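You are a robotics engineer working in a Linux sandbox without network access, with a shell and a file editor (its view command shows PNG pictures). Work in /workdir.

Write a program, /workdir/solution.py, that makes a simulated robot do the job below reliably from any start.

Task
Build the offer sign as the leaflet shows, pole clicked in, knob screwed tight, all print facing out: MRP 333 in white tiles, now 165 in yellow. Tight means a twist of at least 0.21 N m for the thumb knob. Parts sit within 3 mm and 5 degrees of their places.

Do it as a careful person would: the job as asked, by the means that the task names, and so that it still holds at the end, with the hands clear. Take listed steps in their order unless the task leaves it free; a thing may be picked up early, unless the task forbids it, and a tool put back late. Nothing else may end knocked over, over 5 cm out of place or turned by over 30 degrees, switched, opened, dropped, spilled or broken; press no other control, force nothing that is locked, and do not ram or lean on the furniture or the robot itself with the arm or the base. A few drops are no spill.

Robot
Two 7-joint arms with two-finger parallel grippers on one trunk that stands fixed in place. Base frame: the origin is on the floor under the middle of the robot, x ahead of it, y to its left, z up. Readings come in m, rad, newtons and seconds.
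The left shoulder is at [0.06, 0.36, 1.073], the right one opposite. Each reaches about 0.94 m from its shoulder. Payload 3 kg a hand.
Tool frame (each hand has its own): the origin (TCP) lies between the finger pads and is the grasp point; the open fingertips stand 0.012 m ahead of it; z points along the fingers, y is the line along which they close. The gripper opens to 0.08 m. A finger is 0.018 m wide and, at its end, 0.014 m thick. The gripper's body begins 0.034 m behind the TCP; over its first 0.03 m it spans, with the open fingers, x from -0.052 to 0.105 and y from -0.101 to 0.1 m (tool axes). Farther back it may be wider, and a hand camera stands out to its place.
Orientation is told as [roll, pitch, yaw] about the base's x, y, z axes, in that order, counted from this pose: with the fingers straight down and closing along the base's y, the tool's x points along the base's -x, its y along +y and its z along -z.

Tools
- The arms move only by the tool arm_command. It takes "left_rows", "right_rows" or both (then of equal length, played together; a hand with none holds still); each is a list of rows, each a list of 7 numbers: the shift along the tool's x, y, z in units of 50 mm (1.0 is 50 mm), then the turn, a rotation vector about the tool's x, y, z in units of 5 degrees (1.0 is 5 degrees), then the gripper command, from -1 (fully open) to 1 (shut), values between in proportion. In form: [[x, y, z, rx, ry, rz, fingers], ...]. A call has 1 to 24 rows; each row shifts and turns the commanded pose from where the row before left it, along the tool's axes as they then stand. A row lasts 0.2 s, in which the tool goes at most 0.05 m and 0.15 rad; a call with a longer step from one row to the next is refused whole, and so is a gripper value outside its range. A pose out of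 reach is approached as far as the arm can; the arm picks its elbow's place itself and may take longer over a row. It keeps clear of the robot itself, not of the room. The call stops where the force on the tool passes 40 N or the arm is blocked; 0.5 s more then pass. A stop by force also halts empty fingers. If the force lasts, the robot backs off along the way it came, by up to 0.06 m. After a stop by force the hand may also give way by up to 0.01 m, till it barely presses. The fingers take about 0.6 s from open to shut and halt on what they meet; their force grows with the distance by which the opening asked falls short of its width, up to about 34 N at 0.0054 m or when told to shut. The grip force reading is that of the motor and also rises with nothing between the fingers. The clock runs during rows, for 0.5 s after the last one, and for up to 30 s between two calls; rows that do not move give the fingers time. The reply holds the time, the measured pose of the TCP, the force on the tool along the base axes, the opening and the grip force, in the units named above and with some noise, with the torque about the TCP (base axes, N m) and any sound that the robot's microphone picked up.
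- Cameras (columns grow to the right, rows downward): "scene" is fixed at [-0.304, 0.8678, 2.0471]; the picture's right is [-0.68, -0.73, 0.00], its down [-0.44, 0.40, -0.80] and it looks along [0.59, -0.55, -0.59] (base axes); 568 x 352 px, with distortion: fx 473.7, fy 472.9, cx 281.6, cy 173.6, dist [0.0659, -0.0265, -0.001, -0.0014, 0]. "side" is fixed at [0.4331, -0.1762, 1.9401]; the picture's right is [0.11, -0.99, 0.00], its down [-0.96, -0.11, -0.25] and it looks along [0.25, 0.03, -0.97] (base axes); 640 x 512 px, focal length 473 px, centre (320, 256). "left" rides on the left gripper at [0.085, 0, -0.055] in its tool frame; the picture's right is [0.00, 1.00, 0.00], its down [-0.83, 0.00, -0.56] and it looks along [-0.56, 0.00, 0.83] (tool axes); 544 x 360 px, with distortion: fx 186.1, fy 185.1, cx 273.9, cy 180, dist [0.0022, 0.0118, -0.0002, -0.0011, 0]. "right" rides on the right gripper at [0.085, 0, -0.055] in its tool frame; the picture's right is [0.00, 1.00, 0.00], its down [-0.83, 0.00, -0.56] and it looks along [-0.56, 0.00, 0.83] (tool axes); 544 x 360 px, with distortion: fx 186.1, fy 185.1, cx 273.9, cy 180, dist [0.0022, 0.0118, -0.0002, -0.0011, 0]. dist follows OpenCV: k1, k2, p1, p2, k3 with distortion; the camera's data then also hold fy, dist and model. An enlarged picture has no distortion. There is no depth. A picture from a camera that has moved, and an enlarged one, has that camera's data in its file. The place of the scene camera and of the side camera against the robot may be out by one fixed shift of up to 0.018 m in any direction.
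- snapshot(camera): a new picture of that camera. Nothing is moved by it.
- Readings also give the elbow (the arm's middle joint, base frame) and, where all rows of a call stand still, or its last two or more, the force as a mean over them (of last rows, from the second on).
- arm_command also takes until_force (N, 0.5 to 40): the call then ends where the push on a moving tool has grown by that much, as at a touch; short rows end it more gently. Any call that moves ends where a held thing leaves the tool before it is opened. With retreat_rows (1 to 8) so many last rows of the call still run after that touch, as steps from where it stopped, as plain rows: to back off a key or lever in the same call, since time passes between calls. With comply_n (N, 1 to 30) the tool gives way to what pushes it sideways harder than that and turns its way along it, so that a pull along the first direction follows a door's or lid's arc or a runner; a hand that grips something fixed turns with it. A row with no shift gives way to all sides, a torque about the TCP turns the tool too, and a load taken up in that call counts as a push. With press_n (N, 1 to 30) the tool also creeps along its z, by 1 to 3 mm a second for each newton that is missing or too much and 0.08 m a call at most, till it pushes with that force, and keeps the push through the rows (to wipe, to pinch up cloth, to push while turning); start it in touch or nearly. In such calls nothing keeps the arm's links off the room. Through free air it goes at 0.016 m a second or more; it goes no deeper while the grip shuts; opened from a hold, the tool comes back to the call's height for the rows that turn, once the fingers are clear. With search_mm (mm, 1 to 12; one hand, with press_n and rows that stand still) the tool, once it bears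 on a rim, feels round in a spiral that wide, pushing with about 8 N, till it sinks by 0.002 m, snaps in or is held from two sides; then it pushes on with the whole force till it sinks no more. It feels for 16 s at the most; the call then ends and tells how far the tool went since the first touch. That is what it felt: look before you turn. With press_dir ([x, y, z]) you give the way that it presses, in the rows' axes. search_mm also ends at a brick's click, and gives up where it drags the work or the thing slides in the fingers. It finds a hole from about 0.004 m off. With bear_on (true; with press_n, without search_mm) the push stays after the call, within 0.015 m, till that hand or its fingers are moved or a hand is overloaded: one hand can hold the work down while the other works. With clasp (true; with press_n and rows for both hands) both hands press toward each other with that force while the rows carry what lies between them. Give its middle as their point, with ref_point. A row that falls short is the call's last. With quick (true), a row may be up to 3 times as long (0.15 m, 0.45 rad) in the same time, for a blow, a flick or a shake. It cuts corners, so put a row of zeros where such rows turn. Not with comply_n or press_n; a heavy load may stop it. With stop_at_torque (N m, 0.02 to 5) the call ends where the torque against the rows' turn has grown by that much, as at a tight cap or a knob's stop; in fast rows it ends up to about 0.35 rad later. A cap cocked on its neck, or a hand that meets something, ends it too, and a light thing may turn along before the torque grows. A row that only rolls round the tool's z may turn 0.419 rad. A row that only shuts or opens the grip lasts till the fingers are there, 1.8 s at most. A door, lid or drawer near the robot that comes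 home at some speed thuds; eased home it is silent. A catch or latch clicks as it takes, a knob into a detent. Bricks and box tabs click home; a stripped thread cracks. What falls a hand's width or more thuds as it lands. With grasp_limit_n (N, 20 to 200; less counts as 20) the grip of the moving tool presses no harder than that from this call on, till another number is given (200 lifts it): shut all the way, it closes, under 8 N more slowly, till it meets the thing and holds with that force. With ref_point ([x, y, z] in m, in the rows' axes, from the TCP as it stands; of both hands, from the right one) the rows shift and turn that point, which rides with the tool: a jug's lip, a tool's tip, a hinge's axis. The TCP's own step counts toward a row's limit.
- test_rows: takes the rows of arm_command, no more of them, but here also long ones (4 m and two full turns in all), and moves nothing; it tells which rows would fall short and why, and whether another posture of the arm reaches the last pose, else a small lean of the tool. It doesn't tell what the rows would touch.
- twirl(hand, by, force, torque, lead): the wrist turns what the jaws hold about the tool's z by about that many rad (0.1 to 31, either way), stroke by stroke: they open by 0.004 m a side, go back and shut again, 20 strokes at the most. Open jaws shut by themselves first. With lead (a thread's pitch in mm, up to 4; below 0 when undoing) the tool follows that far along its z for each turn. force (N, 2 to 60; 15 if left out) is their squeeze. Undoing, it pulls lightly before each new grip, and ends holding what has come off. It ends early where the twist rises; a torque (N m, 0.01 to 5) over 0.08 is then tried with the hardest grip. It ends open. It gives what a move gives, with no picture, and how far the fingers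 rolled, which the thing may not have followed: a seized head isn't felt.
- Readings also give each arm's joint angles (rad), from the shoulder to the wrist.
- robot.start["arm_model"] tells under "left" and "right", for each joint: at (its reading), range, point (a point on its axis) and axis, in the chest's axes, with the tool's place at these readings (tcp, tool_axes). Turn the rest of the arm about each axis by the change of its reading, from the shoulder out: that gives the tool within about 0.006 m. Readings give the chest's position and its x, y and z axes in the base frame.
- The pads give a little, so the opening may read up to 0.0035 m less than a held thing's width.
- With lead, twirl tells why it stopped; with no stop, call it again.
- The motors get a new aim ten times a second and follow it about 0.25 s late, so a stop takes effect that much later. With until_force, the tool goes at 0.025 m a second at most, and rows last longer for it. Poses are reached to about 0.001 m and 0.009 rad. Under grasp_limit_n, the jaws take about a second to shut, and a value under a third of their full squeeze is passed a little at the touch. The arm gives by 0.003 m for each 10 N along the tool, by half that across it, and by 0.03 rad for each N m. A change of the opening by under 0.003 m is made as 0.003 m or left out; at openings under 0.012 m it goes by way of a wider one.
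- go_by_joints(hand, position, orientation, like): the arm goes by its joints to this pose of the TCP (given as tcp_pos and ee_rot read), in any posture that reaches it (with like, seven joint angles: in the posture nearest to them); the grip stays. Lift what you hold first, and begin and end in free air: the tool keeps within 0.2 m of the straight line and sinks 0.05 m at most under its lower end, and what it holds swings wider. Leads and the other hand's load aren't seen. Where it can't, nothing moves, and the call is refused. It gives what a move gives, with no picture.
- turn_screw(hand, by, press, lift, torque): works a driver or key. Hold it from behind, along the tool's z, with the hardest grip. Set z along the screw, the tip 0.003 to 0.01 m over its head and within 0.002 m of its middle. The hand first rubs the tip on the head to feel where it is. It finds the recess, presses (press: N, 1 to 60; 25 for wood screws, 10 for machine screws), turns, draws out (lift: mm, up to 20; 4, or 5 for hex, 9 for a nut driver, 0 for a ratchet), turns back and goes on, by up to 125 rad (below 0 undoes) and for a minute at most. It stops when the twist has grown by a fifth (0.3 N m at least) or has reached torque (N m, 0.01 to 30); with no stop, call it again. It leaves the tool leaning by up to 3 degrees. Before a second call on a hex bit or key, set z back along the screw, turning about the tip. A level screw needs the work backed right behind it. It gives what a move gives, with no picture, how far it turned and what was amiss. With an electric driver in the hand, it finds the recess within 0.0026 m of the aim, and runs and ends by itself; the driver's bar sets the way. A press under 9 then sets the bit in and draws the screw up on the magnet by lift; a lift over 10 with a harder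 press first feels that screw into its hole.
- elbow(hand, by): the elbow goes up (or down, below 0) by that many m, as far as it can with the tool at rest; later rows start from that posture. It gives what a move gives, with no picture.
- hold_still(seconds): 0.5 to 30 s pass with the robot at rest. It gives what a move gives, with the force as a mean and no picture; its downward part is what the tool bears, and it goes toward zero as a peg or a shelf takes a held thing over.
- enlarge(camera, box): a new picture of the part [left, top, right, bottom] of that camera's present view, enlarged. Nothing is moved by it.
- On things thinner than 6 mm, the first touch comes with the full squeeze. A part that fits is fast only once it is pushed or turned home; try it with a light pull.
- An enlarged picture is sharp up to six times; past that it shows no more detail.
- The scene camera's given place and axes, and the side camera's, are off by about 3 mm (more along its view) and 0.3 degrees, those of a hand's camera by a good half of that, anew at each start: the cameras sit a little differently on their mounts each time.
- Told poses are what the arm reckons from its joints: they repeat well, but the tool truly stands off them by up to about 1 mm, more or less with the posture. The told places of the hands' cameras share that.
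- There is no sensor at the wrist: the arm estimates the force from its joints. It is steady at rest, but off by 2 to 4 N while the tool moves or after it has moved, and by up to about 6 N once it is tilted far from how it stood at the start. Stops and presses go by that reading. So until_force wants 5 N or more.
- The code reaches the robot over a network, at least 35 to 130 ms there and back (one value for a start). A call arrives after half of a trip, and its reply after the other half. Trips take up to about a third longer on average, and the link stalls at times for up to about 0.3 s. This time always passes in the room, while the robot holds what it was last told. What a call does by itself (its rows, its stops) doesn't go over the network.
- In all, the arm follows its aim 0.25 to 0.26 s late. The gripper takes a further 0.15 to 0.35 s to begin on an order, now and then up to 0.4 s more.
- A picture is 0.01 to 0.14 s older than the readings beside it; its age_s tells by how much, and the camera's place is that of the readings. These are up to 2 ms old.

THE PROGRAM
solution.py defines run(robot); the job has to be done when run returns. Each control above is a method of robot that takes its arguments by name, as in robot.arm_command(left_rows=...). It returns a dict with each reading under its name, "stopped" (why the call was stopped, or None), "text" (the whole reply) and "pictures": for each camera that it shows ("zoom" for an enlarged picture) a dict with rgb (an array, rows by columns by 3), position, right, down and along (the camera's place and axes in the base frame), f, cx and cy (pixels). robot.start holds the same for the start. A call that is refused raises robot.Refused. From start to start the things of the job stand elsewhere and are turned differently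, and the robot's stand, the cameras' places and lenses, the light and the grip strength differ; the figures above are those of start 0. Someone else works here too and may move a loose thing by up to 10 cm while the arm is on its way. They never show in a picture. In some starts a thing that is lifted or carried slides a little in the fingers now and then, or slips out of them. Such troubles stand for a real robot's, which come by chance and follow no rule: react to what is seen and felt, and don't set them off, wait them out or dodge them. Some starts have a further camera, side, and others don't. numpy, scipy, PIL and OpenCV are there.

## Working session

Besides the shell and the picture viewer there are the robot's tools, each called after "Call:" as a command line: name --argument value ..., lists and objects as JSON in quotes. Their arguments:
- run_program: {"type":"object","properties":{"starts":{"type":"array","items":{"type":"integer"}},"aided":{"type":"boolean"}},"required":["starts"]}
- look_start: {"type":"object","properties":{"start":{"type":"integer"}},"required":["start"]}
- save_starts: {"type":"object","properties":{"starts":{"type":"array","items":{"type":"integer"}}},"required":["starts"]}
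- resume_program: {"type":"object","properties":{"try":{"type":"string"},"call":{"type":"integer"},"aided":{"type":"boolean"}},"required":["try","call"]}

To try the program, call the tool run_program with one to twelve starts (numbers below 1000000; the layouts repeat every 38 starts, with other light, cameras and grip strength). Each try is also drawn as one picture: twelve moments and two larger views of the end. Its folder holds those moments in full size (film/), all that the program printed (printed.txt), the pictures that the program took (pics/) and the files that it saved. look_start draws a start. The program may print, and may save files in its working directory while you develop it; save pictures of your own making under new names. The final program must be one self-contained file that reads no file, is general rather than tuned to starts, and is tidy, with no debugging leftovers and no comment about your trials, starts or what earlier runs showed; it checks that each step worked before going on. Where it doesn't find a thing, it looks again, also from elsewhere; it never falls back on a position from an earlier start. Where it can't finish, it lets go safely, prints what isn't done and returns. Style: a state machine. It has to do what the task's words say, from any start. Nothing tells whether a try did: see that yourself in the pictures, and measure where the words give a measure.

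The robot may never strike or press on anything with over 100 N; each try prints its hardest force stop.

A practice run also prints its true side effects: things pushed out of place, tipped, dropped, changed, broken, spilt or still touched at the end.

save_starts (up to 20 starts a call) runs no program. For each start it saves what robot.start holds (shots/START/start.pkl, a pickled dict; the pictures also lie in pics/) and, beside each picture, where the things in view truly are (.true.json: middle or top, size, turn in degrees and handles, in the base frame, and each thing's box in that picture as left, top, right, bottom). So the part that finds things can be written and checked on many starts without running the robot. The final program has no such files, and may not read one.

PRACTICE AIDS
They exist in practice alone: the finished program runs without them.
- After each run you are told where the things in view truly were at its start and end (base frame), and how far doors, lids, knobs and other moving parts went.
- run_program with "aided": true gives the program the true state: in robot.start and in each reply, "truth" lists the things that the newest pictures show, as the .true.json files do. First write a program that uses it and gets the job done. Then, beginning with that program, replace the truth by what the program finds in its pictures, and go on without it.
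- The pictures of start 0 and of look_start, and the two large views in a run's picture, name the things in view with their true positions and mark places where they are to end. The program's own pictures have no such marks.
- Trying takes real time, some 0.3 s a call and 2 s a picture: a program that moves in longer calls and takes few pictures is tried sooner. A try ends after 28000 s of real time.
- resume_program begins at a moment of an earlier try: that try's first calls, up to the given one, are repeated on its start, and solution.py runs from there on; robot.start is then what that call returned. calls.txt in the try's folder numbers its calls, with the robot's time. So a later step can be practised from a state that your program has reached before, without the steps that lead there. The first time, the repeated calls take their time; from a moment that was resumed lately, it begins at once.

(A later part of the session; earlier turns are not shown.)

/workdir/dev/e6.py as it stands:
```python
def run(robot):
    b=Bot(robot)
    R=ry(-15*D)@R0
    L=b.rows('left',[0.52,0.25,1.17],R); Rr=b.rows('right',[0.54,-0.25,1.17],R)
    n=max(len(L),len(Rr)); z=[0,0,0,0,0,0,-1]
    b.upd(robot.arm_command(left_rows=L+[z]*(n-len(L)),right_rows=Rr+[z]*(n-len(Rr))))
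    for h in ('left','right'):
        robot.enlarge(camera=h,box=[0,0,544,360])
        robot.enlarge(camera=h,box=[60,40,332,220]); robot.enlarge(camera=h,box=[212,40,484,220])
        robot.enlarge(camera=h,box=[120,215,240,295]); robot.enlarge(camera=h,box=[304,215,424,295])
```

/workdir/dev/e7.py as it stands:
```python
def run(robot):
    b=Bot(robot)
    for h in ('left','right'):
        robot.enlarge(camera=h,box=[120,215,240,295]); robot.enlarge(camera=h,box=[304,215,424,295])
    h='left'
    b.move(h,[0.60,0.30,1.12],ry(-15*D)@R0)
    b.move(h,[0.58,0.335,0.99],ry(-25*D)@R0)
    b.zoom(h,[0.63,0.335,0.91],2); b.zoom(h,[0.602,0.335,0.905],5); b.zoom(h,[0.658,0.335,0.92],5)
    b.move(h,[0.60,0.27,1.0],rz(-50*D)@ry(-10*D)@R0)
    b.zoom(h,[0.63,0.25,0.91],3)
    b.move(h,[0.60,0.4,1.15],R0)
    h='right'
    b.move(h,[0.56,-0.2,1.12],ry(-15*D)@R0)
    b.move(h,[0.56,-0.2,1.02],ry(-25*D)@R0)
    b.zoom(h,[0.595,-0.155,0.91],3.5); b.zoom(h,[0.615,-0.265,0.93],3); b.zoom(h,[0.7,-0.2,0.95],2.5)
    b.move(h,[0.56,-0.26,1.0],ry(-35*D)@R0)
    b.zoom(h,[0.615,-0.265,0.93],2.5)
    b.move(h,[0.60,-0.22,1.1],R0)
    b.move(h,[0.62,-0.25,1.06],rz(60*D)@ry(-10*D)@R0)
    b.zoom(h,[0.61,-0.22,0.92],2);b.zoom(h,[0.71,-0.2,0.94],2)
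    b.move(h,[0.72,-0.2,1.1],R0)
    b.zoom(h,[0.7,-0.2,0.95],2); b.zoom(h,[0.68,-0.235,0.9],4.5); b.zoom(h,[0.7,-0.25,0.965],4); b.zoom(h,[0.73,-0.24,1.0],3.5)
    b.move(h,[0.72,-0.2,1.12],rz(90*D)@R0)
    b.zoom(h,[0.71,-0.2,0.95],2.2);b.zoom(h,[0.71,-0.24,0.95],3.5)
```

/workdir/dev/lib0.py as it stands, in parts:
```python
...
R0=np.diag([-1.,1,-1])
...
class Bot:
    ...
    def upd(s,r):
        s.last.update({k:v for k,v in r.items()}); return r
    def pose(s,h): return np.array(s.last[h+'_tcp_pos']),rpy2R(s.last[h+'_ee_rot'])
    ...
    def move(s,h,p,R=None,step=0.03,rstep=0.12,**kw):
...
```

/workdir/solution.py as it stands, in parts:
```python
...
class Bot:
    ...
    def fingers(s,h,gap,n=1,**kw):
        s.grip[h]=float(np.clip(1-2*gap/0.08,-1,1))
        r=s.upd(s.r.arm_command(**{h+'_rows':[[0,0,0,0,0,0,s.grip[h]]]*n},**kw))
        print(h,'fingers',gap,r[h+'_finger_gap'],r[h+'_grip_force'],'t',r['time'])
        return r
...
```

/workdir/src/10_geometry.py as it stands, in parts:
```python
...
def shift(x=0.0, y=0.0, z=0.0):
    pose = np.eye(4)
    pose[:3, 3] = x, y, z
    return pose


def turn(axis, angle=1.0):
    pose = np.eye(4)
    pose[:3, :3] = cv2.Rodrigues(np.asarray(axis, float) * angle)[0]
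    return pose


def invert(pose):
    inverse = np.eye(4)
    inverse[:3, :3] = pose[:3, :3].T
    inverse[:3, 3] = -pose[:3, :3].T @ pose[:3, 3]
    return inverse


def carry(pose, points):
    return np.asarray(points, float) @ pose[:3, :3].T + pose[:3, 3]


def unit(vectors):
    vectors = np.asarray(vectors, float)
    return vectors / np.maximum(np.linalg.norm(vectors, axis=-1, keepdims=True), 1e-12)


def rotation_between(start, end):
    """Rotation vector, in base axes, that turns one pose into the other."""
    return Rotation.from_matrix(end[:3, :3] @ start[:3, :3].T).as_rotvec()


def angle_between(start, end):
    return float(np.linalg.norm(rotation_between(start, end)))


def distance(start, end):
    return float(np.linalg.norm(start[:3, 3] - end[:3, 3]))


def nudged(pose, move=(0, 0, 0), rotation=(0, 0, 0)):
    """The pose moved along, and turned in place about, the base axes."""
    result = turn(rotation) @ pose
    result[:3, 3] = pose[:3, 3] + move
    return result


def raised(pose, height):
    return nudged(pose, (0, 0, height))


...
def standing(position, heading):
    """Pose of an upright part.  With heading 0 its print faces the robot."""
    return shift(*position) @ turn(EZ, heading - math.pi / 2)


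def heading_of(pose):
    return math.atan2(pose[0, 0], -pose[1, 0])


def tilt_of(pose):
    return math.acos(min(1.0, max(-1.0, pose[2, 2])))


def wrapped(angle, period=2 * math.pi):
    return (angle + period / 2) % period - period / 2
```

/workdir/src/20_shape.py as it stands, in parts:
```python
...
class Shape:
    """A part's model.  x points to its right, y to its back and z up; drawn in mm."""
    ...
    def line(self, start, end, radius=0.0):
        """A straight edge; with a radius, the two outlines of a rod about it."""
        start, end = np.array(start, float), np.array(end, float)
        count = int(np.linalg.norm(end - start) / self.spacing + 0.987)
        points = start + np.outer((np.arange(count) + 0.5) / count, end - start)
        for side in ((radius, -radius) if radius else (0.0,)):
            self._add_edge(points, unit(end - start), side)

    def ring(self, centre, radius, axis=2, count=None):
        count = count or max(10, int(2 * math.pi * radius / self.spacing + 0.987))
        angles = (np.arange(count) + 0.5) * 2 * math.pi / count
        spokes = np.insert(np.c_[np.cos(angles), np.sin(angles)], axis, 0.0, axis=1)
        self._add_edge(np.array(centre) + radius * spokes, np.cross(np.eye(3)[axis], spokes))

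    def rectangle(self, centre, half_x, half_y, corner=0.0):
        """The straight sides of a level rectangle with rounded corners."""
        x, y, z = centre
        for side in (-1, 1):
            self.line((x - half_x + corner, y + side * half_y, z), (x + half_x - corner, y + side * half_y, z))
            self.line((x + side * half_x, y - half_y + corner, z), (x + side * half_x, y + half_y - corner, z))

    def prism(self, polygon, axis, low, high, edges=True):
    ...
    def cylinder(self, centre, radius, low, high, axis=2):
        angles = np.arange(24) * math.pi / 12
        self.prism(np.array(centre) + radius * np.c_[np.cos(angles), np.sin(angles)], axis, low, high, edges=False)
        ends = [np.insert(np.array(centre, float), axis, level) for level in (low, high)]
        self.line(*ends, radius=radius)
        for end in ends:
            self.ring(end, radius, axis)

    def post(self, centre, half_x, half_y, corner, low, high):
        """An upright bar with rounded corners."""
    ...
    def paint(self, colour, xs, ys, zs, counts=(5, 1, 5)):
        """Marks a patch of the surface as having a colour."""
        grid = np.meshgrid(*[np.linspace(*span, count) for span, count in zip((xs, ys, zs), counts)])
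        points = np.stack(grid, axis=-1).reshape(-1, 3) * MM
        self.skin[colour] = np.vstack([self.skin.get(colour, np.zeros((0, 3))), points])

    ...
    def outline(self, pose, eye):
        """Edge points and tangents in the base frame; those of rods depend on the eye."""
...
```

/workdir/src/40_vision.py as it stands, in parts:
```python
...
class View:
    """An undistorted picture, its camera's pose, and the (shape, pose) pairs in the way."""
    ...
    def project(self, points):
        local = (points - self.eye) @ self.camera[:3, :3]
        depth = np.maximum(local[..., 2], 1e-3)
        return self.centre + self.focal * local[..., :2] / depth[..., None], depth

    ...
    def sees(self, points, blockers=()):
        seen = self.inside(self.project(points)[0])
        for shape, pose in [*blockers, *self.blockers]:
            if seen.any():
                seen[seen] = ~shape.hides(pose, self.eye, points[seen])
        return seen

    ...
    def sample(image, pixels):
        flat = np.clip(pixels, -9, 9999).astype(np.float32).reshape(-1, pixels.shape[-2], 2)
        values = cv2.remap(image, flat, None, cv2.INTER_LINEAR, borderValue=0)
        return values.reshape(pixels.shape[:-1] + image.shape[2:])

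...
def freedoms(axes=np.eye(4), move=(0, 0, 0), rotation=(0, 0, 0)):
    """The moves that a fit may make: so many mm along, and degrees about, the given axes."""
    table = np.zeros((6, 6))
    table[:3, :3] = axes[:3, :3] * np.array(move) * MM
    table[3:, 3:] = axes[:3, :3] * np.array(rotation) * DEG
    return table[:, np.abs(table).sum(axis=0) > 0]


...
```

View /workdir/v/a.png

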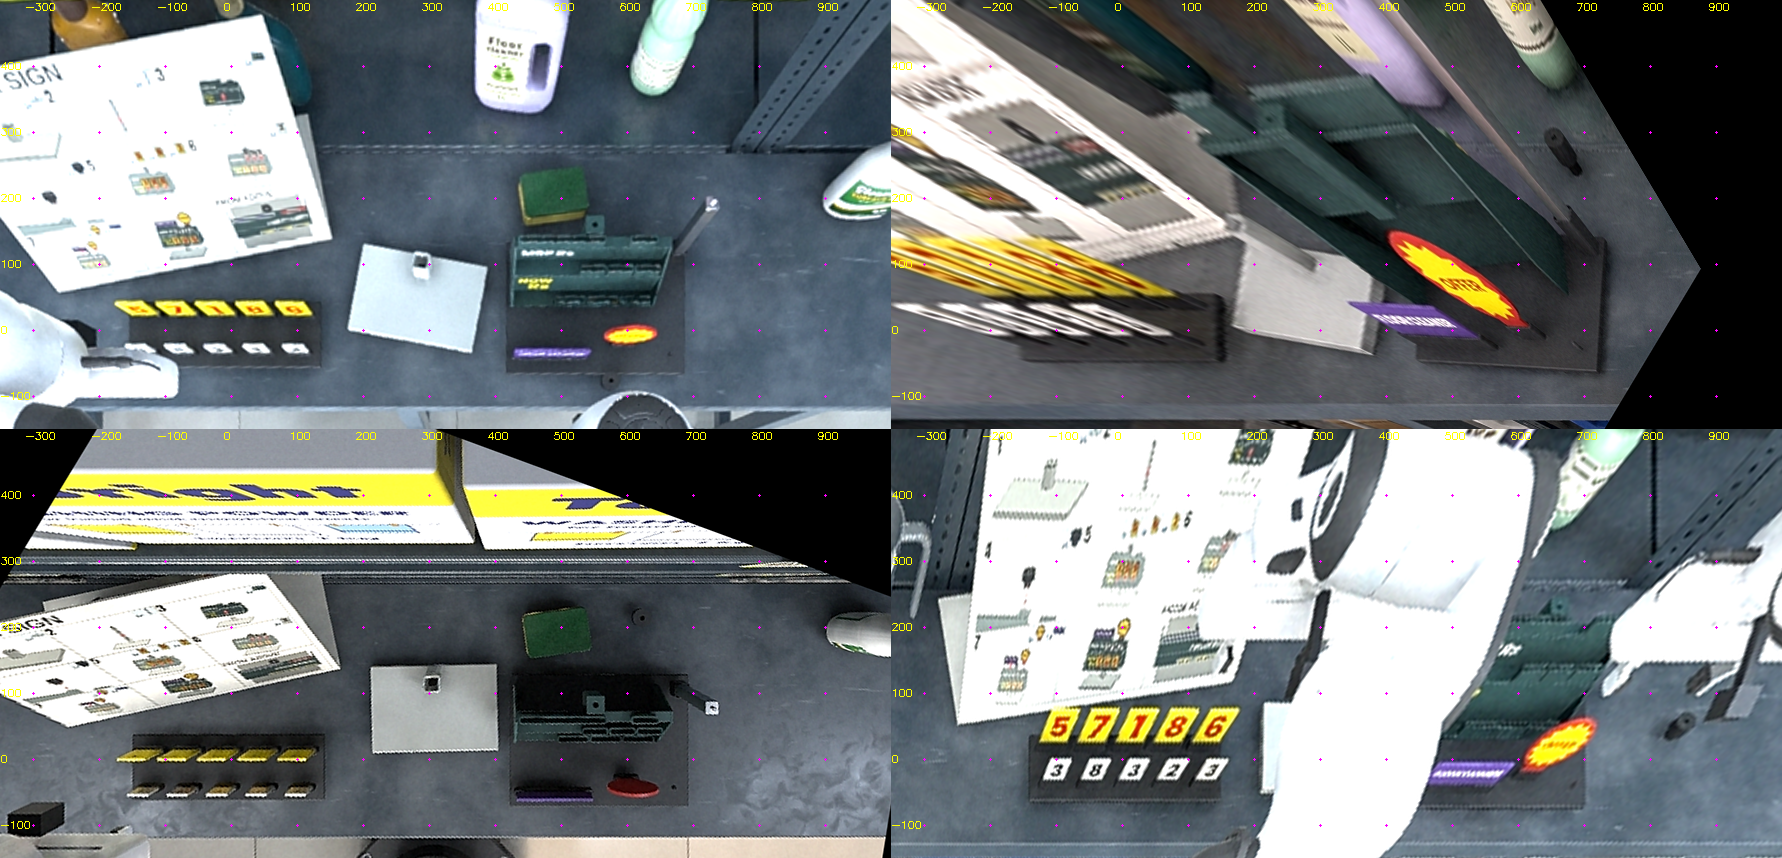

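```bash
cd /workdir
cat > dev/e8.py <<'E'
def run(robot):
    b=Bot(robot); h='right'
    b.move(h,[0.68,-0.05,1.12],R0)
    for k in range(2): b.move(h,[0.68,-0.05,1.12],R0)
    p0,Ra=b.pose(h); cum=np.zeros(6)
    def step(d,n=1,**kw):
        d=np.array(d,float); cum[:]+=d
        row=[*(R0.T@d[:3]/50/n),*(R0.T@d[3:]/5/n),-1]
        r=b.upd(robot.arm_command(right_rows=[list(map(float,row))]*n,**kw)); p,R=b.pose(h)
        e=np.r_[(p-p0)*1000,Rot.from_matrix(R@Ra.T).as_rotvec()/D]-cum
        print(d,'err',np.round(e,2),r['time'],r['right_wrist_force'])
    np.set_printoptions(suppress=True,linewidth=150)
    for k in range(3): step([0]*6)
    for k in range(5): step([.3,0,0,0,0,0])
    for k in range(5): step([-.3,0,0,0,0,0])
    for k in range(3): step([0,.6,0,0,0,0])
    for k in range(3): step([0,0,0,.2,0,0])
    for k in range(4): step([0,0,-3,0,0,0])
    for k in range(3): step([0,0,-10,0,0,0],3)
    for k in range(3): step([0,0,-10,0,0,0],3,until_force=8)
    step([0,0,72,0,0,0],3)
    for k in range(2): step([0]*6,3)
E
cat dev/lib0.py dev/e8.py > solution.py
```

```text
(no output)
```

Call:
run_program --starts '[22]'

```text
start 22: the program ran to its end; ended at 32 s after 35 calls; force stops 0; side effects: none; picture: runs/013_start22/film.png
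truly, at the start (base frame, m): sign foot middle [0.709, 0.022, 0.9], turned -91.0 degrees; sign frame middle [0.714, -0.203, 0.944], turned -90.0 degrees; name plate middle [0.595, -0.155, 0.906], turned -90.0 degrees; offer disc middle [0.615, -0.265, 0.929], turned -90.0 degrees; white number three tile middle [0.602, 0.449, 0.905], turned -90.0 degrees; white number three tile middle [0.602, 0.335, 0.905], turned -90.0 degrees; white number three tile middle [0.602, 0.221, 0.905], turned -90.0 degrees; yellow number one tile middle [0.658, 0.335, 0.914], turned -90.0 degrees; yellow number six tile middle [0.658, 0.221, 0.914], turned -90.0 degrees; yellow number five tile middle [0.658, 0.449, 0.914], turned -90.0 degrees; sign pole middle [0.75, -0.343, 0.974], turned -90.0 degrees; thumb knob middle [0.607, -0.415, 0.888], turned -152.0 degrees; yellow number eight tile middle [0.658, 0.278, 0.914], turned -90.0 degrees; white number two tile middle [0.602, 0.278, 0.905], turned -90.0 degrees; yellow number seven tile middle [0.658, 0.392, 0.914], turned -90.0 degrees; white number eight tile middle [0.602, 0.392, 0.905], turned -90.0 degrees
truly, at the end (base frame, m): sign foot middle [0.709, 0.022, 0.9], turned -91.0 degrees; sign frame middle [0.714, -0.203, 0.944], turned -90.0 degrees; name plate middle [0.595, -0.155, 0.906], turned -90.0 degrees; offer disc middle [0.615, -0.265, 0.929], turned -90.0 degrees; white number three tile middle [0.602, 0.449, 0.905], turned -90.0 degrees; white number three tile middle [0.602, 0.335, 0.905], turned -90.0 degrees; white number three tile middle [0.602, 0.221, 0.905], turned -90.0 degrees; yellow number one tile middle [0.658, 0.335, 0.914], turned -90.0 degrees; yellow number six tile middle [0.658,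 0.221, 0.914], turned -90.0 degrees; yellow number five tile middle [0.658, 0.449, 0.914], turned -90.0 degrees; sign pole middle [0.75, -0.343, 0.974], turned -90.0 degrees; thumb knob middle [0.607, -0.415, 0.888], turned -152.0 degrees; yellow number eight tile middle [0.658, 0.278, 0.914], turned -90.0 degrees; white number two tile middle [0.602, 0.278, 0.905], turned -90.0 degrees; sign parts holder middle [0.67, -0.225, 0.895], turned -90.0 degrees; sponge middle [0.835, -0.16, 0.892]
  0.  0. ] err [-0.   0.7 -0.3  0.   0.   0. ] 7.3 [-1.3, -1.2, 0.9]
[0.3 0.  0.  0.  0.  0. ] err [-0.2  0.6 -0.3  0.   0.   0. ] 8.1 [-1.3, -1.2, 0.9]
[0.3 0.  0.  0.  0.  0. ] err [ 0.1  0.  -0.1  0.   0.   0. ] 8.9 [-1.1, -1.0, 0.3]
[0.3 0.  0.  0.  0.  0. ] err [-0.2  0.1 -0.2  0.   0.   0. ] 9.7 [-1.4, -1.0, 0.2]
[-0.3  0.   0.   0.   0.   0. ] err [ 0.1  0.1 -0.1  0.   0.   0. ] 10.4 [-1.6, -1.1, 0.3]
[-0.3  0.   0.   0.   0.   0. ] err [ 0.4  0.1 -0.2  0.   0.   0. ] 11.2 [-1.4, -1.0, 0.3]
[-0.3  0.   0.   0.   0.   0. ] err [-0.1  0.8 -0.1  0.   0.   0. ] 11.9 [-0.5, -0.5, 1.0]
[-0.3  0.   0.   0.   0.   0. ] err [ 0.3  0.7 -0.1  0.   0.   0. ] 12.7 [-0.5, -0.5, 1.0]
[-0.3  0.   0.   0.   0.   0. ] err [ 0.   -0.3   0.1   0.11  0.   -0.  ] 13.5 [0.3, -1.0, 0.2]
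[0.  0.6 0.  0.  0.  0. ] err [ 0.1 -0.5 -0.3  0.   0.   0. ] 14.2 [0.5, -1.4, -0.1]
[0.  0.6 0.  0.  0.  0. ] err [-0.4  0.5 -0.5  0.   0.   0. ] 15.0 [0.5, -0.6, 0.6]
[0.  0.6 0.  0.  0.  0. ] err [-0.3 -0.2 -0.5  0.   0.   0. ] 15.8 [0.4, -0.6, 0.7]
[0.  0.  0.  0.2 0.  0. ] err [-0.3 -0.2 -0.5 -0.2  0.   0. ] 16.6 [0.5, -0.5, 0.6]
[0.  0.  0.  0.2 0.  0. ] err [-0.5  -0.5  -0.3   0.   -0.34  0.  ] 17.3 [0.3, -0.7, 0.9]
[0.  0.  0.  0.2 0.  0. ] err [-0.4  -0.3  -0.5  -0.2  -0.34  0.  ] 18.1 [0.3, -0.8, 0.6]
[ 0.  0. -3.  0.  0.  0.] err [-0.1  -0.2  -0.7  -0.2  -0.34  0.  ] 18.9 [0.1, 0.4, 0.1]
[ 0.  0. -3.  0.  0.  0.] err [ 0.2   0.7  -0.6  -0.2  -0.34  0.  ] 19.6 [0.4, 1.0, -0.7]
[ 0.  0. -3.  0.  0.  0.] err [ 0.    0.1  -0.3  -0.2  -0.34  0.  ] 20.4 [-0.8, 0.2, 1.4]
[ 0.  0. -3.  0.  0.  0.] err [-0.1   0.3  -0.4  -0.2  -0.34  0.  ] 21.1 [-2.4, 1.8, 3.5]
[  0.   0. -10.   0.   0.   0.] err [ 0.1   0.1  -0.3  -0.2  -0.34  0.  ] 22.3 [-2.2, 0.4, 0.3]
[  0.   0. -10.   0.   0.   0.] err [-0.1   0.3  -0.3  -0.2  -0.34  0.  ] 23.5 [-0.9, 0.7, 0.7]
[  0.   0. -10.   0.   0.   0.] err [-0.2   0.3  -0.1  -0.2  -0.34  0.  ] 24.7 [-0.7, -0.8, 1.5]
[  0.   0. -10.   0.   0.   0.] err [-0.2   0.4   0.1  -0.2  -0.34  0.  ] 25.8 [0.2, -0.4, -0.9]
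[  0.   0. -10.   0.   0.   0.] err [ 0.    0.3   0.6  -0.2  -0.34  0.  ] 27.0 [-0.7, -0.2, 1.1]
[  0.   0. -10.   0.   0.   0.] err [ 0.2   1.2   0.3  -0.2  -0.34  0.  ] 28.2 [-0.9, 0.2, 0.6]
[ 0.  0. 72.  0.  0.  0.] err [-0.2   0.2   0.5  -0.2  -0.34  0.  ] 29.3 [-1.4, -0.9, -0.5]
[0. 0. 0. 0. 0. 0.] err [-0.1   0.1   0.3  -0.2  -0.34  0.  ] 30.5 [-1.4, -1.1, -0.1]
[0. 0. 0. 0. 0. 0.] err [-0.1   0.2   0.4  -0.2  -0.34  0.  ] 31.7 [-1.4, -1.1, -0.1]
```

```bash
cd /workdir; for d in runs/011_* runs/012* runs/013*; do stat -c '%n %y' $d/film.png; done | cut -c1-60; stat -c '%n %y' dev/e6.py dev/e7.py dev/e8.py; head -30 runs/013_start22/calls.txt | cut -c1-200 | tail -3
```

```text
runs/011_start0/film.png 1970-01-01 00:00:00.000000000 +0000
runs/011_start1/film.png 1970-01-01 00:00:00.000000000 +0000
runs/011_start10/film.png 1970-01-01 00:00:00.000000000 +000
runs/011_start11/film.png 1970-01-01 00:00:00.000000000 +000
runs/011_start2/film.png 1970-01-01 00:00:00.000000000 +0000
runs/011_start3/film.png 1970-01-01 00:00:00.000000000 +0000
runs/011_start4/film.png 1970-01-01 00:00:00.000000000 +0000
runs/011_start5/film.png 1970-01-01 00:00:00.000000000 +0000
runs/011_start6/film.png 1970-01-01 00:00:00.000000000 +0000
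runs/011_start7/film.png 1970-01-01 00:00:00.000000000 +0000
runs/011_start8/film.png 1970-01-01 00:00:00.000000000 +0000
runs/011_start9/film.png 1970-01-01 00:00:00.000000000 +0000
runs/012_start22/film.png 1970-01-01 00:00:00.000000000 +000
runs/013_start22/film.png 1970-01-01 00:00:00.000000000 +000
dev/e6.py 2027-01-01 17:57:08.918325933 +0000
dev/e7.py 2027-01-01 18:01:56.380827822 +0000
dev/e8.py 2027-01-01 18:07:39.200842281 +0000
28 23.5 s arm_command
29 24.7 s arm_command
30 25.8 s arm_command
```

```bash
cd /workdir && cat > src/30_parts.py <<'E'


# ---------------------------------------------------------------------------
# The parts of the sign, their holders, the work station and the hand.
# Each part has its origin in the middle of its lower end.
# ---------------------------------------------------------------------------

TABLE_TOP = 0.876
HOLDER_TOP = 0.884
SLOT_DEPTH = 15.5
YELLOW_SLOTS = [(29.1 + 47.8 * index, -68.0, 4.0) for index in (-1, 0, 1)]
WHITE_SLOTS = [(43.0 + 37.9 * index, -44.0, 64.0) for index in (-1, 0, 1)]
PLATE_SLOT, DISC_SLOT = (-43.7, -20.1, 105.5), (65.9, -20.1, 105.5)
RACK_WHITE = [(57.0 * index, -28.0, 8.0) for index in range(-2, 3)]
RACK_YELLOW = [(57.0 * index, 28.0, 8.0) for index in range(-2, 3)]
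HOLDER_PLATE, HOLDER_DISC, HOLDER_POLE = (-70.0, -75.0, 8.0), (40.0, -55.0, 8.0), (118.0, 80.0, 8.0)
POLE_IN_FOOT, FRAME_ON_POLE, KNOB_ON_POLE = (0, 0, 12.0), (0, 0, 54.5), (0, 0, 173.4)


def at(place):
    """The pose of a place that is given in mm."""
    return shift(*np.array(place) * MM)


def add_slot(shape, place, width, edges=True):
    x, y, floor = place
    half, rim = width / 2, floor + SLOT_DEPTH
    shape.box((x - half - 2.6, x + half + 2.6), (y - 5.2, y + 5.2), (floor, rim), edges=False)
    if edges:
        shape.rectangle((x, y, rim), half + 3.2, 5.2, 3.0)
        shape.rectangle((x, y, rim), half + 1.9, 3.9, 2.3)


def make_foot():
    shape = Shape(4.0)
    shape.box((-94.7, 94.7), (-106.7, 22.7), (0.3, 11.7))
    shape.spacing = 1.5
    shape.post((0, 0), 13.2, 13.2, 4.0, 12, 48)
    shape.rectangle((0, 0, 48), 10.8, 10.8, 2.5)
    shape.paint("light", (-85, 85), (-98, 14), (12, 12), (7, 5, 1))
    return shape


def make_pole():
    shape = Shape(4.0)
    shape.post((0, 0), 8, 8, 1.2, 0, 170)
    shape.spacing = 1.2
    for level in (0, 170):
        shape.rectangle((0, 0, level), 7.9, 7.9, 1.5)
    shape.cylinder((0, 0), 2.9, 170, 181)
    return shape


def make_frame():
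    shape = Shape()
    wall = [(-73.5, 0), (12, 0), (12, 30), (-11, 105.5), (-25.7, 105.5), (-73.5, 15)]
    for span in ((-107, -104.1), (104.1, 107)):
        shape.prism(wall, 0, *span)
    for ys, zs in (((-73.5, -46.3), (0.3, 3.5)), ((-49.7, -46.3), (3.5, 64.4)), ((-49.7, -22.4), (61, 64.4)),
                   ((-25.8, -22.4), (64.4, 105.5)), ((-25.8, -11), (102.1, 105.5))):
        shape.box((-104.1, 104.1), ys, zs, edges=False)
    for y, z in ((-73.5, 3.5), (-49.7, 3.5), (-49.7, 64.4), (-25.8, 64.4), (-25.8, 105.5), (-11, 105.5),
                 (-11, 102.1), (-22.4, 61), (-46.3, 0.3)):
        shape.line((-104.1, y, z), (104.1, y, z))
    for places, width in ((YELLOW_SLOTS, 40), (WHITE_SLOTS, 30), ([PLATE_SLOT], 110), ([DISC_SLOT], 30)):
        for place in places:
            add_slot(shape, place, width)
    shape.spacing = 1.5
    shape.post((0, 0), 11.7, 11.7, 4.0, 69.3, 115.5)
    shape.box((-11.9, 11.9), (-11.9, 11.9), (115.5, 118.9))
    shape.ring((0, 0, 118.9), 3.9)
    for y, zs in ((-49.7, (25, 58)), (-46.3, (10, 55)), (-25.8, (84, 100)), (-22.4, (70, 98))):
        shape.paint("green", (-30, 95), (y, y), zs, (6, 1, 2))
    for x in (-107, 107):
        shape.paint("green", (x, x), (-45, -10), (15, 60), (1, 2, 2))
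    return shape


def make_knob():
    shape = Shape(1.5)
    shape.cylinder((0, 0), 8, 0, 8)
    shape.cylinder((0, 0), 14, 8, 24)
    shape.ring((0, 0, 24), 3.3, count=24)
    shape.paint("dark", (-7, 7), (-7, 7), (24, 24), (3, 3, 1))
    return shape


def make_card(width, height, colour):
    shape = Shape(1.5 if width < 50 else 2.5)
    shape.box((0.1 - width / 2, width / 2 - 0.1), (-1.9, 1.9), (0.1, height - 0.1))
    for y in (-1.9, 1.9):
        for x in (3.5 - width / 2, width / 2 - 3.5):
            shape.paint(colour, (x, x), (y, y), (SLOT_DEPTH + 4, height - 4), (1, 1, 4))
        shape.paint(colour, (3.5 - width / 2, width / 2 - 3.5), (y, y), (height - 2.5, height - 2.5), (4, 1, 1))
    return shape


def make_disc():
    shape = Shape(2.0)
    shape.cylinder((0, 55), 35.9, -1.9, 1.9, axis=1)
    shape.box((-14.9, 14.9), (-1.9, 1.9), (0.1, 22))
    star = [((32.8, 23.8)[index % 2] * math.sin(index * math.pi / 14), -1.9,
             55 + (32.8, 23.8)[index % 2] * math.cos(index * math.pi / 14)) for index in range(29)]
    for start, end in zip(star, star[1:]):
        shape.line(start, end)
    for z in (42, 68):
        shape.paint("yellow", (-14, 14), (-1.9, -1.9), (z, z), (5, 1, 1))
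    shape.paint("red", (-20, 20), (1.9, 1.9), (35, 75), (3, 1, 3))
    return shape


def make_holder(half_x, half_y, slots):
    shape = Shape(6.0)
    shape.box((-half_x, half_x), (-half_y, half_y), (0, 8))
    for place, width in slots:
        add_slot(shape, place, width, edges=False)
    return shape


def make_station():
    """The table and all that stands round the work, about the middle of the tile rack."""
    shape = Shape()
    shape.box((-600, 1200), (TABLE_FRONT, 600), (-60, 0), edges=False)
    shape.box((-600, 1200), (278, 600), (295, 900), edges=False)
    shape.box((-600, 1200), (325, 600), (0, 295), edges=False)
    shape.box((765, 825), (268, 325), (0, 295), edges=False)
    shape.box((885, 1200), (150, 325), (0, 295), edges=False)
    shape.box((435, 545), (152, 238), (0, 33), edges=False)
    leaflet = Shape()
    leaflet.prism([(-97, 0), (97, 0), (60, 266), (30, 266)], 0, -210, 210, edges=False)
    return shape.add(leaflet, at((-57, 200, 0)) @ turn(EZ, 12 * DEG))


TABLE_FRONT = -112.0
FOOT, POLE, FRAME, KNOB, DISC = make_foot(), make_pole(), make_frame(), make_knob(), make_disc()
WHITE_TILE, YELLOW_TILE = make_card(30, 43, "light"), make_card(40, 61, "yellow")
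PLATE = make_card(110, 45, "purple")
RACK = make_holder(145, 50, [(place, 30) for place in RACK_WHITE] + [(place, 40) for place in RACK_YELLOW])
HOLDER = make_holder(135, 100, [(HOLDER_PLATE, 110), (HOLDER_DISC, 30)])
HOLDER.box((106, 130), (68, 92), (8, 38), edges=False)
STATION = make_station()


def finger_marks(gap):
    """The edges by which the fingers show in the hand's own camera, in tool axes."""
    shape = Shape(1.5)
    for side in (-1, 1):
        for ends in (((8.82, 9.43, 8.0), (8.82, 9.43, -4.5)), ((8.82, 14.33, 8.0), (8.82, 14.33, -4.5)),
                     ((8.82, 2, 9.3), (8.82, 13, 9.3)), ((8.82, 2, -5.82), (8.82, 8.5, -5.82)),
                     ((-8.82, 2, -5.82), (-8.82, 7, -5.82)), ((7.5, 8, -6.33), (-7.5, 8, -6.33)),
                     ((9, 8.9, -7.7), (9, 17.07, -20)), ((-9, 8.6, -7.5), (-9, 13.06, -16)),
                     ((9, 16.58, -7.7), (9, 24.94, -20))):
            shape.line(*[(x, side * (gap / MM / 2 + y), z) for x, y, z in ends])
    shape.box((-18, 18), (-102, 102), (-105, -34), edges=False)
    return shape


@lru_cache(maxsize=None)
def hand_shape(gap_mm, with_camera=True):
    """The hand's bulk in tool axes."""
    shape = Shape(4.0)
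    for side in (-1, 1):
        inner = side * gap_mm / 2
        pad = [(-8.9, -6), (8.9, -6), (8.9, 9.3), (5.5, 12), (-5.5, 12), (-8.9, 9.3)]
        shape.prism(pad, 1, inner, inner + side * 14.3)
        shank = [(8, -6), (15.6, -6), (26.5, -23), (26.5, -34), (10, -34)]
        shape.prism([(inner + side * y, z) for y, z in shank], 0, -9.5, 9.5)
    shape.spacing = 7.0
    shape.box((-18, 18), (-102, 102), (-105, -34))
    if with_camera:
        shape.box((-52, -18), (-16, 16), (-80, -43))
        shape.prism([(70, -45), (106, -45), (106, -80), (28, -100), (18, -85)], 1, -16, 16)
        shape.cylinder((0, 0), 45, -200, -105)
        shape.box((-20, 20), (-84, -40), (-148, -105))
    return shape
E
cat > src/50_arm.py <<'E'


# ---------------------------------------------------------------------------
# The arms: reach, motion, grip and the hands' cameras.
# ---------------------------------------------------------------------------

class Setback(Exception):
    """A step did not go as it should."""


DOWN = np.diag([-1.0, 1.0, -1.0, 1.0])
FULL_OPENING = 0.08
WRIST_LENGTH, WRIST_OFFSET, UPPER_ARM, FOREARM = 0.207, 0.088, 0.3266, 0.3928
TWIST_MIDDLE, TWIST_RANGE = 45 * DEG, 155 * DEG


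def camera_pose(picture):
    pose = shift(*picture["position"])
    pose[:3, :3] = Rotation.from_matrix(np.c_[picture["right"], picture["down"], picture["along"]]).as_matrix()
    return pose


def swing_of(pose):
    """Rotation vector that swings the fingers from straight down to where they point."""
    return unit(np.cross(-EZ, pose[:3, 2])) * math.acos(min(1.0, max(-1.0, -pose[2, 2])))


class Arm:
    def __init__(self, robot, side):
        start = robot.start
        self.robot, self.side = robot, side
        self.handedness = 1 if side == "left" else -1
        self.shoulder = np.array(start["chest position"]) + np.array(start["arm_model"][side]["point"][0])
        self.read(start)
        self.aim, self.opening = self.pose, FULL_OPENING
        picture = start["pictures"][side]
        self.told_mount = self.mount = invert(self.pose) @ camera_pose(picture)
        self.focal, self.centre = picture["f"], np.array([picture["cx"], picture["cy"]])
        self.picture_size = np.array(picture["rgb"].shape[1::-1])
        self.white, self.load = (1.0, 1.0, 1.0), None

    def read(self, reply):
        side = self.side
        self.pose = shift(*reply[side + "_tcp_pos"]) @ DOWN
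        self.pose[:3, :3] = Rotation.from_euler("xyz", reply[side + "_ee_rot"]).as_matrix() @ DOWN[:3, :3]
        self.gap, self.force = reply[side + "_finger_gap"], np.array(reply[side + "_wrist_force"])
        self.torque = np.array(reply[side + "_torque"])
        return reply

    # Reach

    def wrist(self, pose):
        """The wrist's two joints: the one on the tool's axis, and the one that the forearm holds."""
        roll = carry(pose, (0, 0, -WRIST_LENGTH))
        out = roll - self.shoulder
        return roll, roll - WRIST_OFFSET * unit(out - pose[:3, 2] * (out @ pose[:3, 2]))

    def spare_reach(self, pose):
        return UPPER_ARM + FOREARM - float(np.linalg.norm(self.wrist(pose)[1] - self.shoulder))

    def bearing(self, pose):
        out = carry(pose, (0, 0, -WRIST_LENGTH)) - self.shoulder
        return math.atan2(out[1], out[0])

    def twist(self, pose):
        """How far the last joint stands from the middle of its range."""
        upright = turn(-swing_of(pose)) @ pose @ DOWN
        yaw = math.atan2(upright[1, 0], upright[0, 0])
        return wrapped(yaw - self.bearing(pose) + self.handedness * TWIST_MIDDLE)

    def reaches(self, pose, spare=0.012):
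        return self.spare_reach(pose) > spare and abs(self.twist(pose)) < TWIST_RANGE

    def limbs(self, pose):
        """Centres and radii of balls that stand for the wrist and the forearm."""
        roll, bend = self.wrist(pose)
        span = min(float(np.linalg.norm(bend - self.shoulder)), UPPER_ARM + FOREARM - 1e-4)
        out = unit(bend - self.shoulder)
        along = (UPPER_ARM ** 2 - FOREARM ** 2 + span ** 2) / (2 * span)
        elbow = self.shoulder + out * along + unit(EZ - out * out[2]) * math.sqrt(max(UPPER_ARM ** 2 - along ** 2, 0))
        centres = [roll, roll - 0.02 * pose[:3, 2], *(bend + (elbow - bend) * share for share in (0, 0.2, 0.4, 0.6))]
        return np.array(centres), np.array([0.052, 0.052, 0.07, 0.065, 0.06, 0.06])

    # Motion

    def path(self, start, end, shares):
        """Poses on the straight way; the tool turns the way round that its last joint allows."""
        swings, twists = (swing_of(start), swing_of(end)), (self.twist(start), self.twist(end))
        poses = []
        for share in shares:
            pose = shift(*start[:3, 3] + (end[:3, 3] - start[:3, 3]) * share)
            pose = pose @ turn(swings[0] + (swings[1] - swings[0]) * share)
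            twist = twists[0] + (twists[1] - twists[0]) * share
            poses.append(pose @ turn(EZ, twist - self.twist(pose @ DOWN)) @ DOWN)
        return poses

    def follow(self, poses, **options):
        """Runs through the poses, one in each row, and gives the last reply."""
        grip = 1 - 2 * self.opening / FULL_OPENING
        for first in range(0, len(poses), 24):
            rows = []
            for pose in poses[first:first + 24]:
                step = invert(self.aim) @ pose
                rows.append([*step[:3, 3] / 0.05, *rotation_between(np.eye(4), step) / (5 * DEG), grip])
                self.aim = pose
            reply = self.read(self.robot.arm_command(**{self.side + "_rows": np.array(rows).tolist()}, **options))
            if reply["stopped"] or distance(self.aim, self.pose) > 2 * MM or angle_between(self.aim, self.pose) > DEG:
                self.aim = self.pose
            if reply["stopped"]:
                break
        return reply

    def move(self, *goals, stride=0.04, **options):
        """Goes by straight lines from goal to goal, easing in and out."""
        poses = []
        for start, end in zip((self.aim, *goals), goals):
            turning = np.linalg.norm(swing_of(end) - swing_of(start)) + abs(self.twist(end) - self.twist(start))
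            turning += abs(self.bearing(end) - self.bearing(start))
            rows = max(distance(start, end) / stride, turning / 0.125)
            speeds = np.ones(math.ceil(rows + 1e-9))
            if rows > 1.5 and stride > 0.01:
                speeds = np.r_[0.5, np.ones(math.ceil(rows - 1)), 0.5]
            poses += self.path(start, end, np.cumsum(speeds) / speeds.sum())
        return self.follow(poses, **options)

    def go(self, *goals, **options):
        """A move through free air; it has to arrive."""
        reply = self.move(*goals, **options)
        if reply["stopped"]:
            raise Setback(f"the {self.side} arm was stopped: {reply['stopped']}")
        if distance(self.pose, goals[-1]) > 12 * MM or angle_between(self.pose, goals[-1]) > 4 * DEG:
            raise Setback(f"the {self.side} arm fell short")

    def creep(self, move, force=None, stride=0.004, **options):
        """Shifts the tool slowly.  With a force it stops at a touch; gives whether it did."""
        rows = math.ceil(np.linalg.norm(move) / stride + 1e-9)
        poses = [nudged(self.aim, np.array(move) * (row + 1) / rows) for row in range(rows)]
        return bool(self.follow(poses, **({"until_force": force} if force else {}), **options)["stopped"])

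    def settle(self, goal, point=(0, 0, 0), within=0.35 * MM):
        """Trims the pose until the point, given in tool axes, is where the goal puts it."""
        for _ in range(5):
            rotation = rotation_between(self.pose, goal)
            askew = np.linalg.norm(rotation) > 0.6 * DEG
            if not askew and np.linalg.norm(carry(goal, point) - carry(self.pose, point)) < within:
                break
            rotation = rotation * askew
            miss = carry(goal, point) - carry(nudged(self.pose, rotation=rotation), point)
            self.go(nudged(self.aim, miss, rotation), stride=0.008)

    def press(self, force, rows=4, **options):
        """Presses straight down with so many newtons."""
        direction = (self.pose[:3, :3].T @ -EZ).tolist()
        reply = self.follow([self.aim] * rows, press_n=force, press_dir=direction, **options)
        self.aim = self.pose
        return reply

    def set_opening(self, opening, **options):
        self.opening = min(max(opening, 0.0), FULL_OPENING)
        return self.follow([self.aim], **options)

    # Camera

    def camera(self, pose=None):
        return (self.pose if pose is None else pose) @ self.mount

    def picture(self, left, top, right, bottom):
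        """A View of a part of the camera's picture, with the hand and its load as blockers."""
        box = [int(round(value)) for value in (left, top, right, bottom)]
        picture = self.robot.enlarge(camera=self.side, box=box)["pictures"]["zoom"]
        self.pose = camera_pose(picture) @ invert(self.told_mount)
        blockers = [(hand_shape(round(self.gap / MM), False), self.pose)]
        return View(picture["rgb"], self.camera(), picture["f"], (picture["cx"], picture["cy"]), blockers, self.white)

    def look_at(self, points, margin=6 * MM, most=6.0):
        """The closest View that shows the points."""
        local = carry(invert(self.camera()), points)
        depth = np.maximum(local[:, 2:], 0.02)
        pixels, margin = self.centre + self.focal * local[:, :2] / depth, self.focal * margin / depth
        low = np.clip((pixels - margin).min(axis=0), 0, self.picture_size)
        high = np.clip((pixels + margin).max(axis=0), 0, self.picture_size)
        half = self.picture_size / 2 * max(((high - low) / self.picture_size).max(), 1 / most)
        middle = np.clip((low + high) / 2, half, self.picture_size - half)
        return self.picture(*(middle - half), *(middle + half))

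    def calibrate(self):
        """Finds how the camera truly sits on the hand, and its white, from the look of the fingers."""
        marks = finger_marks(self.gap)
        views = [self.look_at(carry(self.pose, half), 9 * MM) for half in np.split(marks.points, 2)]
        for view in views:
            view.blockers = []
        camera = views[0].camera
        match = fit(marks, self.pose, views, freedoms(camera, (3, 3, 5), (0.3, 0.3, 0.3)), pivot=camera[:3, 3], tries=20)
        if match.score < 0.6:
            raise Setback(f"the {self.side} camera does not show its fingers well")
        self.mount = invert(match.pose) @ camera
        backs = [[(8.8 * MM, side * (self.gap / 2 + 12 * MM), z * MM) for z in range(-3, 7)] for side in (-1, 1)]
        white = np.median([view.sample(view.rgb, view.project(carry(match.pose, back))[0])
                           for view, back in zip(views, backs)], axis=(0, 1))
        self.white = np.maximum(white, 40) / 190
E
cat > build.py <<'E'
import sys,glob
extra=sys.argv[1:]
text=''.join(open(f).read() for f in sorted(glob.glob('/workdir/src/*.py')))+''.join('\n\n'+open(f).read() for f in extra)
compile(text,'solution.py','exec'); open('/workdir/solution.py','w').write(text); print(len(text.split('\n')),'lines')
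E
cat > dev/dbg.py <<'E'
from PIL import Image
np.set_printoptions(precision=2,suppress=True,linewidth=200)
_n=[0]
def snap(name,views,items,gain=1.5):
    ims=[]
    for view in views:
        im=np.clip(view.rgb*float(gain),0,255).astype(np.uint8).copy()
        for shape,pose in items:
            p,t=shape.outline(pose,view.eye); s=view.sees(p,items)
            for u in view.project(p[s])[0]: cv2.circle(im,(int(round(u[0]*16)),int(round(u[1]*16))),10,(255,60,255),-1,cv2.LINE_AA,4)
        ims.append(cv2.resize(im,(544,358)) if im.shape[:2]!=(358,544) else im)
    _n[0]+=1; Image.fromarray(np.hstack(ims)).save(f'o{_n[0]:03d}_{name}.jpg',quality=90)
def ps(T): return '[%.1f %.1f %.1f] h%.1f t%.1f'%(*T[:3,3]/MM,heading_of(T)/DEG,tilt_of(T)/DEG)
def tail(r):
    return ' | '.join(l for l in r['text'].split('\n') if not any(l.startswith(k) for k in('left_','right_','chest','right joints','left joints')))
SHAPES={'sign foot':FOOT,'sign frame':FRAME,'sign pole':POLE,'thumb knob':KNOB,'name plate':PLATE,'offer disc':DISC}
def tpose(t):
    S=SHAPES.get(t['name']) or (WHITE_TILE if 'white' in t['name'] else YELLOW_TILE)
    return standing(t['centre'],(t['yaw']+90)*DEG)@shift(*-S.middle)
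def truths(robot,*names):
    T=robot.snapshot(camera='side')['truth']+robot.snapshot(camera='scene')['truth']
    for n in names:
        print('   true',n,[(ps(tpose(x)),x['tilt']) for x in {str(t['centre']):t for t in T if t['name']==n}.values()])
    return T
E
cat > dev/e9.py <<'E'
def G(point,spin=0,lean=0): return at(point)@turn(EZ,spin*DEG)@turn(EX,lean*DEG)@turn(EZ,math.pi/2)@DOWN
def seen(arm,name,shape,pose,F,others=(),zs=None):
    pts=shape.corners if zs is None else shape.points[(shape.points[:,2]>zs[0]*MM)&(shape.points[:,2]<zs[1]*MM)]
    v=arm.look_at(carry(pose,pts)); m=fit(shape,pose,[v],F,others); print(name,ps(pose),'->',ps(m.pose),round(m.score,2)); snap(name,[v],[(shape,m.pose),*others]); return m.pose
def run(robot):
    T={t['name']:tpose(t) for t in robot.start['truth'] if t['name'] in SHAPES}
    L,R=Arm(robot,'left'),Arm(robot,'right')
    for a in (L,R): a.calibrate(); print(a.side,(invert(a.told_mount)@a.mount)[:3,3]/MM,a.white)
    L.go(shift(0.45,0.42,1.15)@DOWN)
    LV=freedoms(move=(4,4,0.7),rotation=(0,0,2))
    foot,pole,frame,knob=[T[k] for k in('sign foot','sign pole','sign frame','thumb knob')]
    g=G((0,0,158)); R.go(raised(pole@g,0.09)); R.set_opening(0.04); R.go(raised(pole@g,0.05))
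    pole=seen(R,'pole',POLE,pole,LV,zs=(100,190))
    R.go(raised(pole@g,0.028)); R.settle(raised(pole@g,0.028)); R.creep((0,0,-0.028),10); R.set_opening(0); print('gap',R.gap)
    held=invert(R.pose)@pole
    R.creep((0,0,0.035),stride=0.01); R.go(raised(R.aim,0.11))
    goal=foot@at(POLE_IN_FOOT)
    R.go(raised(goal@invert(held),0.14),raised(goal@invert(held),0.06))
    foot=seen(R,'foot',FOOT,foot,LV,[(POLE,R.pose@held)]); goal=foot@at(POLE_IN_FOOT)
    R.go(raised(goal@invert(held),0.042))
    v=R.look_at(carry(foot,[(-.02,0,.02),(.02,0,.075)])); m=fit(FOOT,foot,[v],freedoms(move=(2,2,0)),[(POLE,R.pose@held)]); foot=m.pose; print(ps(foot),m.score)
    m=fit(POLE,R.pose@held,[v],freedoms(R.pose,(2,1,0),(0,0,0))); print('in hand',(invert(R.pose@held)@m.pose)[:3,3]/MM,m.score); held=invert(R.pose)@m.pose; snap('mouth',[v],[(FOOT,foot),(POLE,m.pose)])
    goal=foot@at(POLE_IN_FOOT)
    R.settle(raised(goal@invert(held),0.04),held[:3,3])
    print('touch',R.creep((0,0,-0.045),12),ps(R.pose@held),R.force)
    r=R.press(38,12); print(tail(r),ps(R.pose@held),R.force)
    r=R.read(robot.hold_still(seconds=0.5)); print(ps(R.pose@held),R.force)
    R.set_opening(0.05); R.go(raised(R.aim,0.05)); pole=goal
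    pole=seen(R,'pole',POLE,pole,LV,zs=(100,190)); R.go(raised(R.aim,0.06))
    g=G((0,0,110),180); R.go(raised(frame@g,0.16),raised(frame@g,0.05))
    frame=seen(R,'frame',FRAME,frame,LV)
    R.go(raised(frame@g,0.025)); R.settle(raised(frame@g,0.025)); R.creep((0,0,-0.025),10); R.set_opening(0); print('gap',R.gap)
    held=invert(R.pose)@frame
    R.creep((0,0,0.02),stride=0.01); R.go(raised(R.aim,0.18))
    goal=pole@at(FRAME_ON_POLE)
    R.go(raised(goal@invert(held),0.142),raised(goal@invert(held),0.066))
    v=R.look_at(carry(R.pose@held,FRAME.corners)); m=fit(FRAME,R.pose@held,[v],freedoms(R.pose,(2,1,2),(.5,3,.5)),pivot=R.pose[:3,3]); print('in hand',ps(R.pose@held),ps(m.pose),m.score); held=invert(R.pose)@m.pose; snap('held',[v],[(FRAME,m.pose),(POLE,pole)])
    pole=seen(R,'pole',POLE,pole,freedoms(move=(2,2,0)),[(FRAME,R.pose@held)],zs=(150,190)); goal=pole@at(FRAME_ON_POLE)
    R.settle(raised(goal@invert(held),0.06),carry(held,(0,0,0.069)))
    print('touch',R.creep((0,0,-0.068),12),ps(R.pose@held),R.force,ps(goal))
    R.set_opening(0.05); R.go(raised(R.aim,0.05))
    frame=seen(R,'frame',FRAME,goal,freedoms(move=(2,2,2),rotation=(1,1,2)))
    truths(robot,'sign foot','sign pole','sign frame')
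    R.go(raised(R.aim,0.05))
    knob=standing(knob[:3,3],0); g=G((0,0,18),0,0)
    R.go(raised(knob@g,0.26),raised(knob@g,0.04)); knob=seen(R,'knob',KNOB,knob,freedoms(move=(4,4,0.5)))
    R.settle(raised(knob@g,0.025)); R.creep((0,0,-0.025),10); R.set_opening(0); print('gap',R.gap)
    held=invert(R.pose)@knob
    R.go(raised(R.aim,0.26)); goal=pole@at(KNOB_ON_POLE)
    R.go(raised(goal@invert(held),0.075),raised(goal@invert(held),0.02))
    pole=seen(R,'stud',POLE,pole,freedoms(move=(2,2,0)),[(FRAME,frame),(KNOB,R.pose@held)],zs=(165,190)); goal=pole@at(KNOB_ON_POLE)
    R.settle(raised(goal@invert(held),0.011),held[:3,3])
    print('touch',R.creep((0,0,-0.011),6,stride=0.002),ps(R.pose@held),R.force,ps(goal))
    R.look_at(carry(goal,KNOB.corners))
    for k in range(4):
        r=R.read(robot.twirl(hand='right',by=20,force=15,torque=0.3,lead=1)); print(tail(r),ps(R.pose@held),R.force,R.torque)
        R.look_at(carry(goal,KNOB.corners))
        truths(robot,'thumb knob','sign foot')
        if r['stopped']: break
E
python3 build.py dev/dbg.py dev/e9.py
```

```text
961 lines
```

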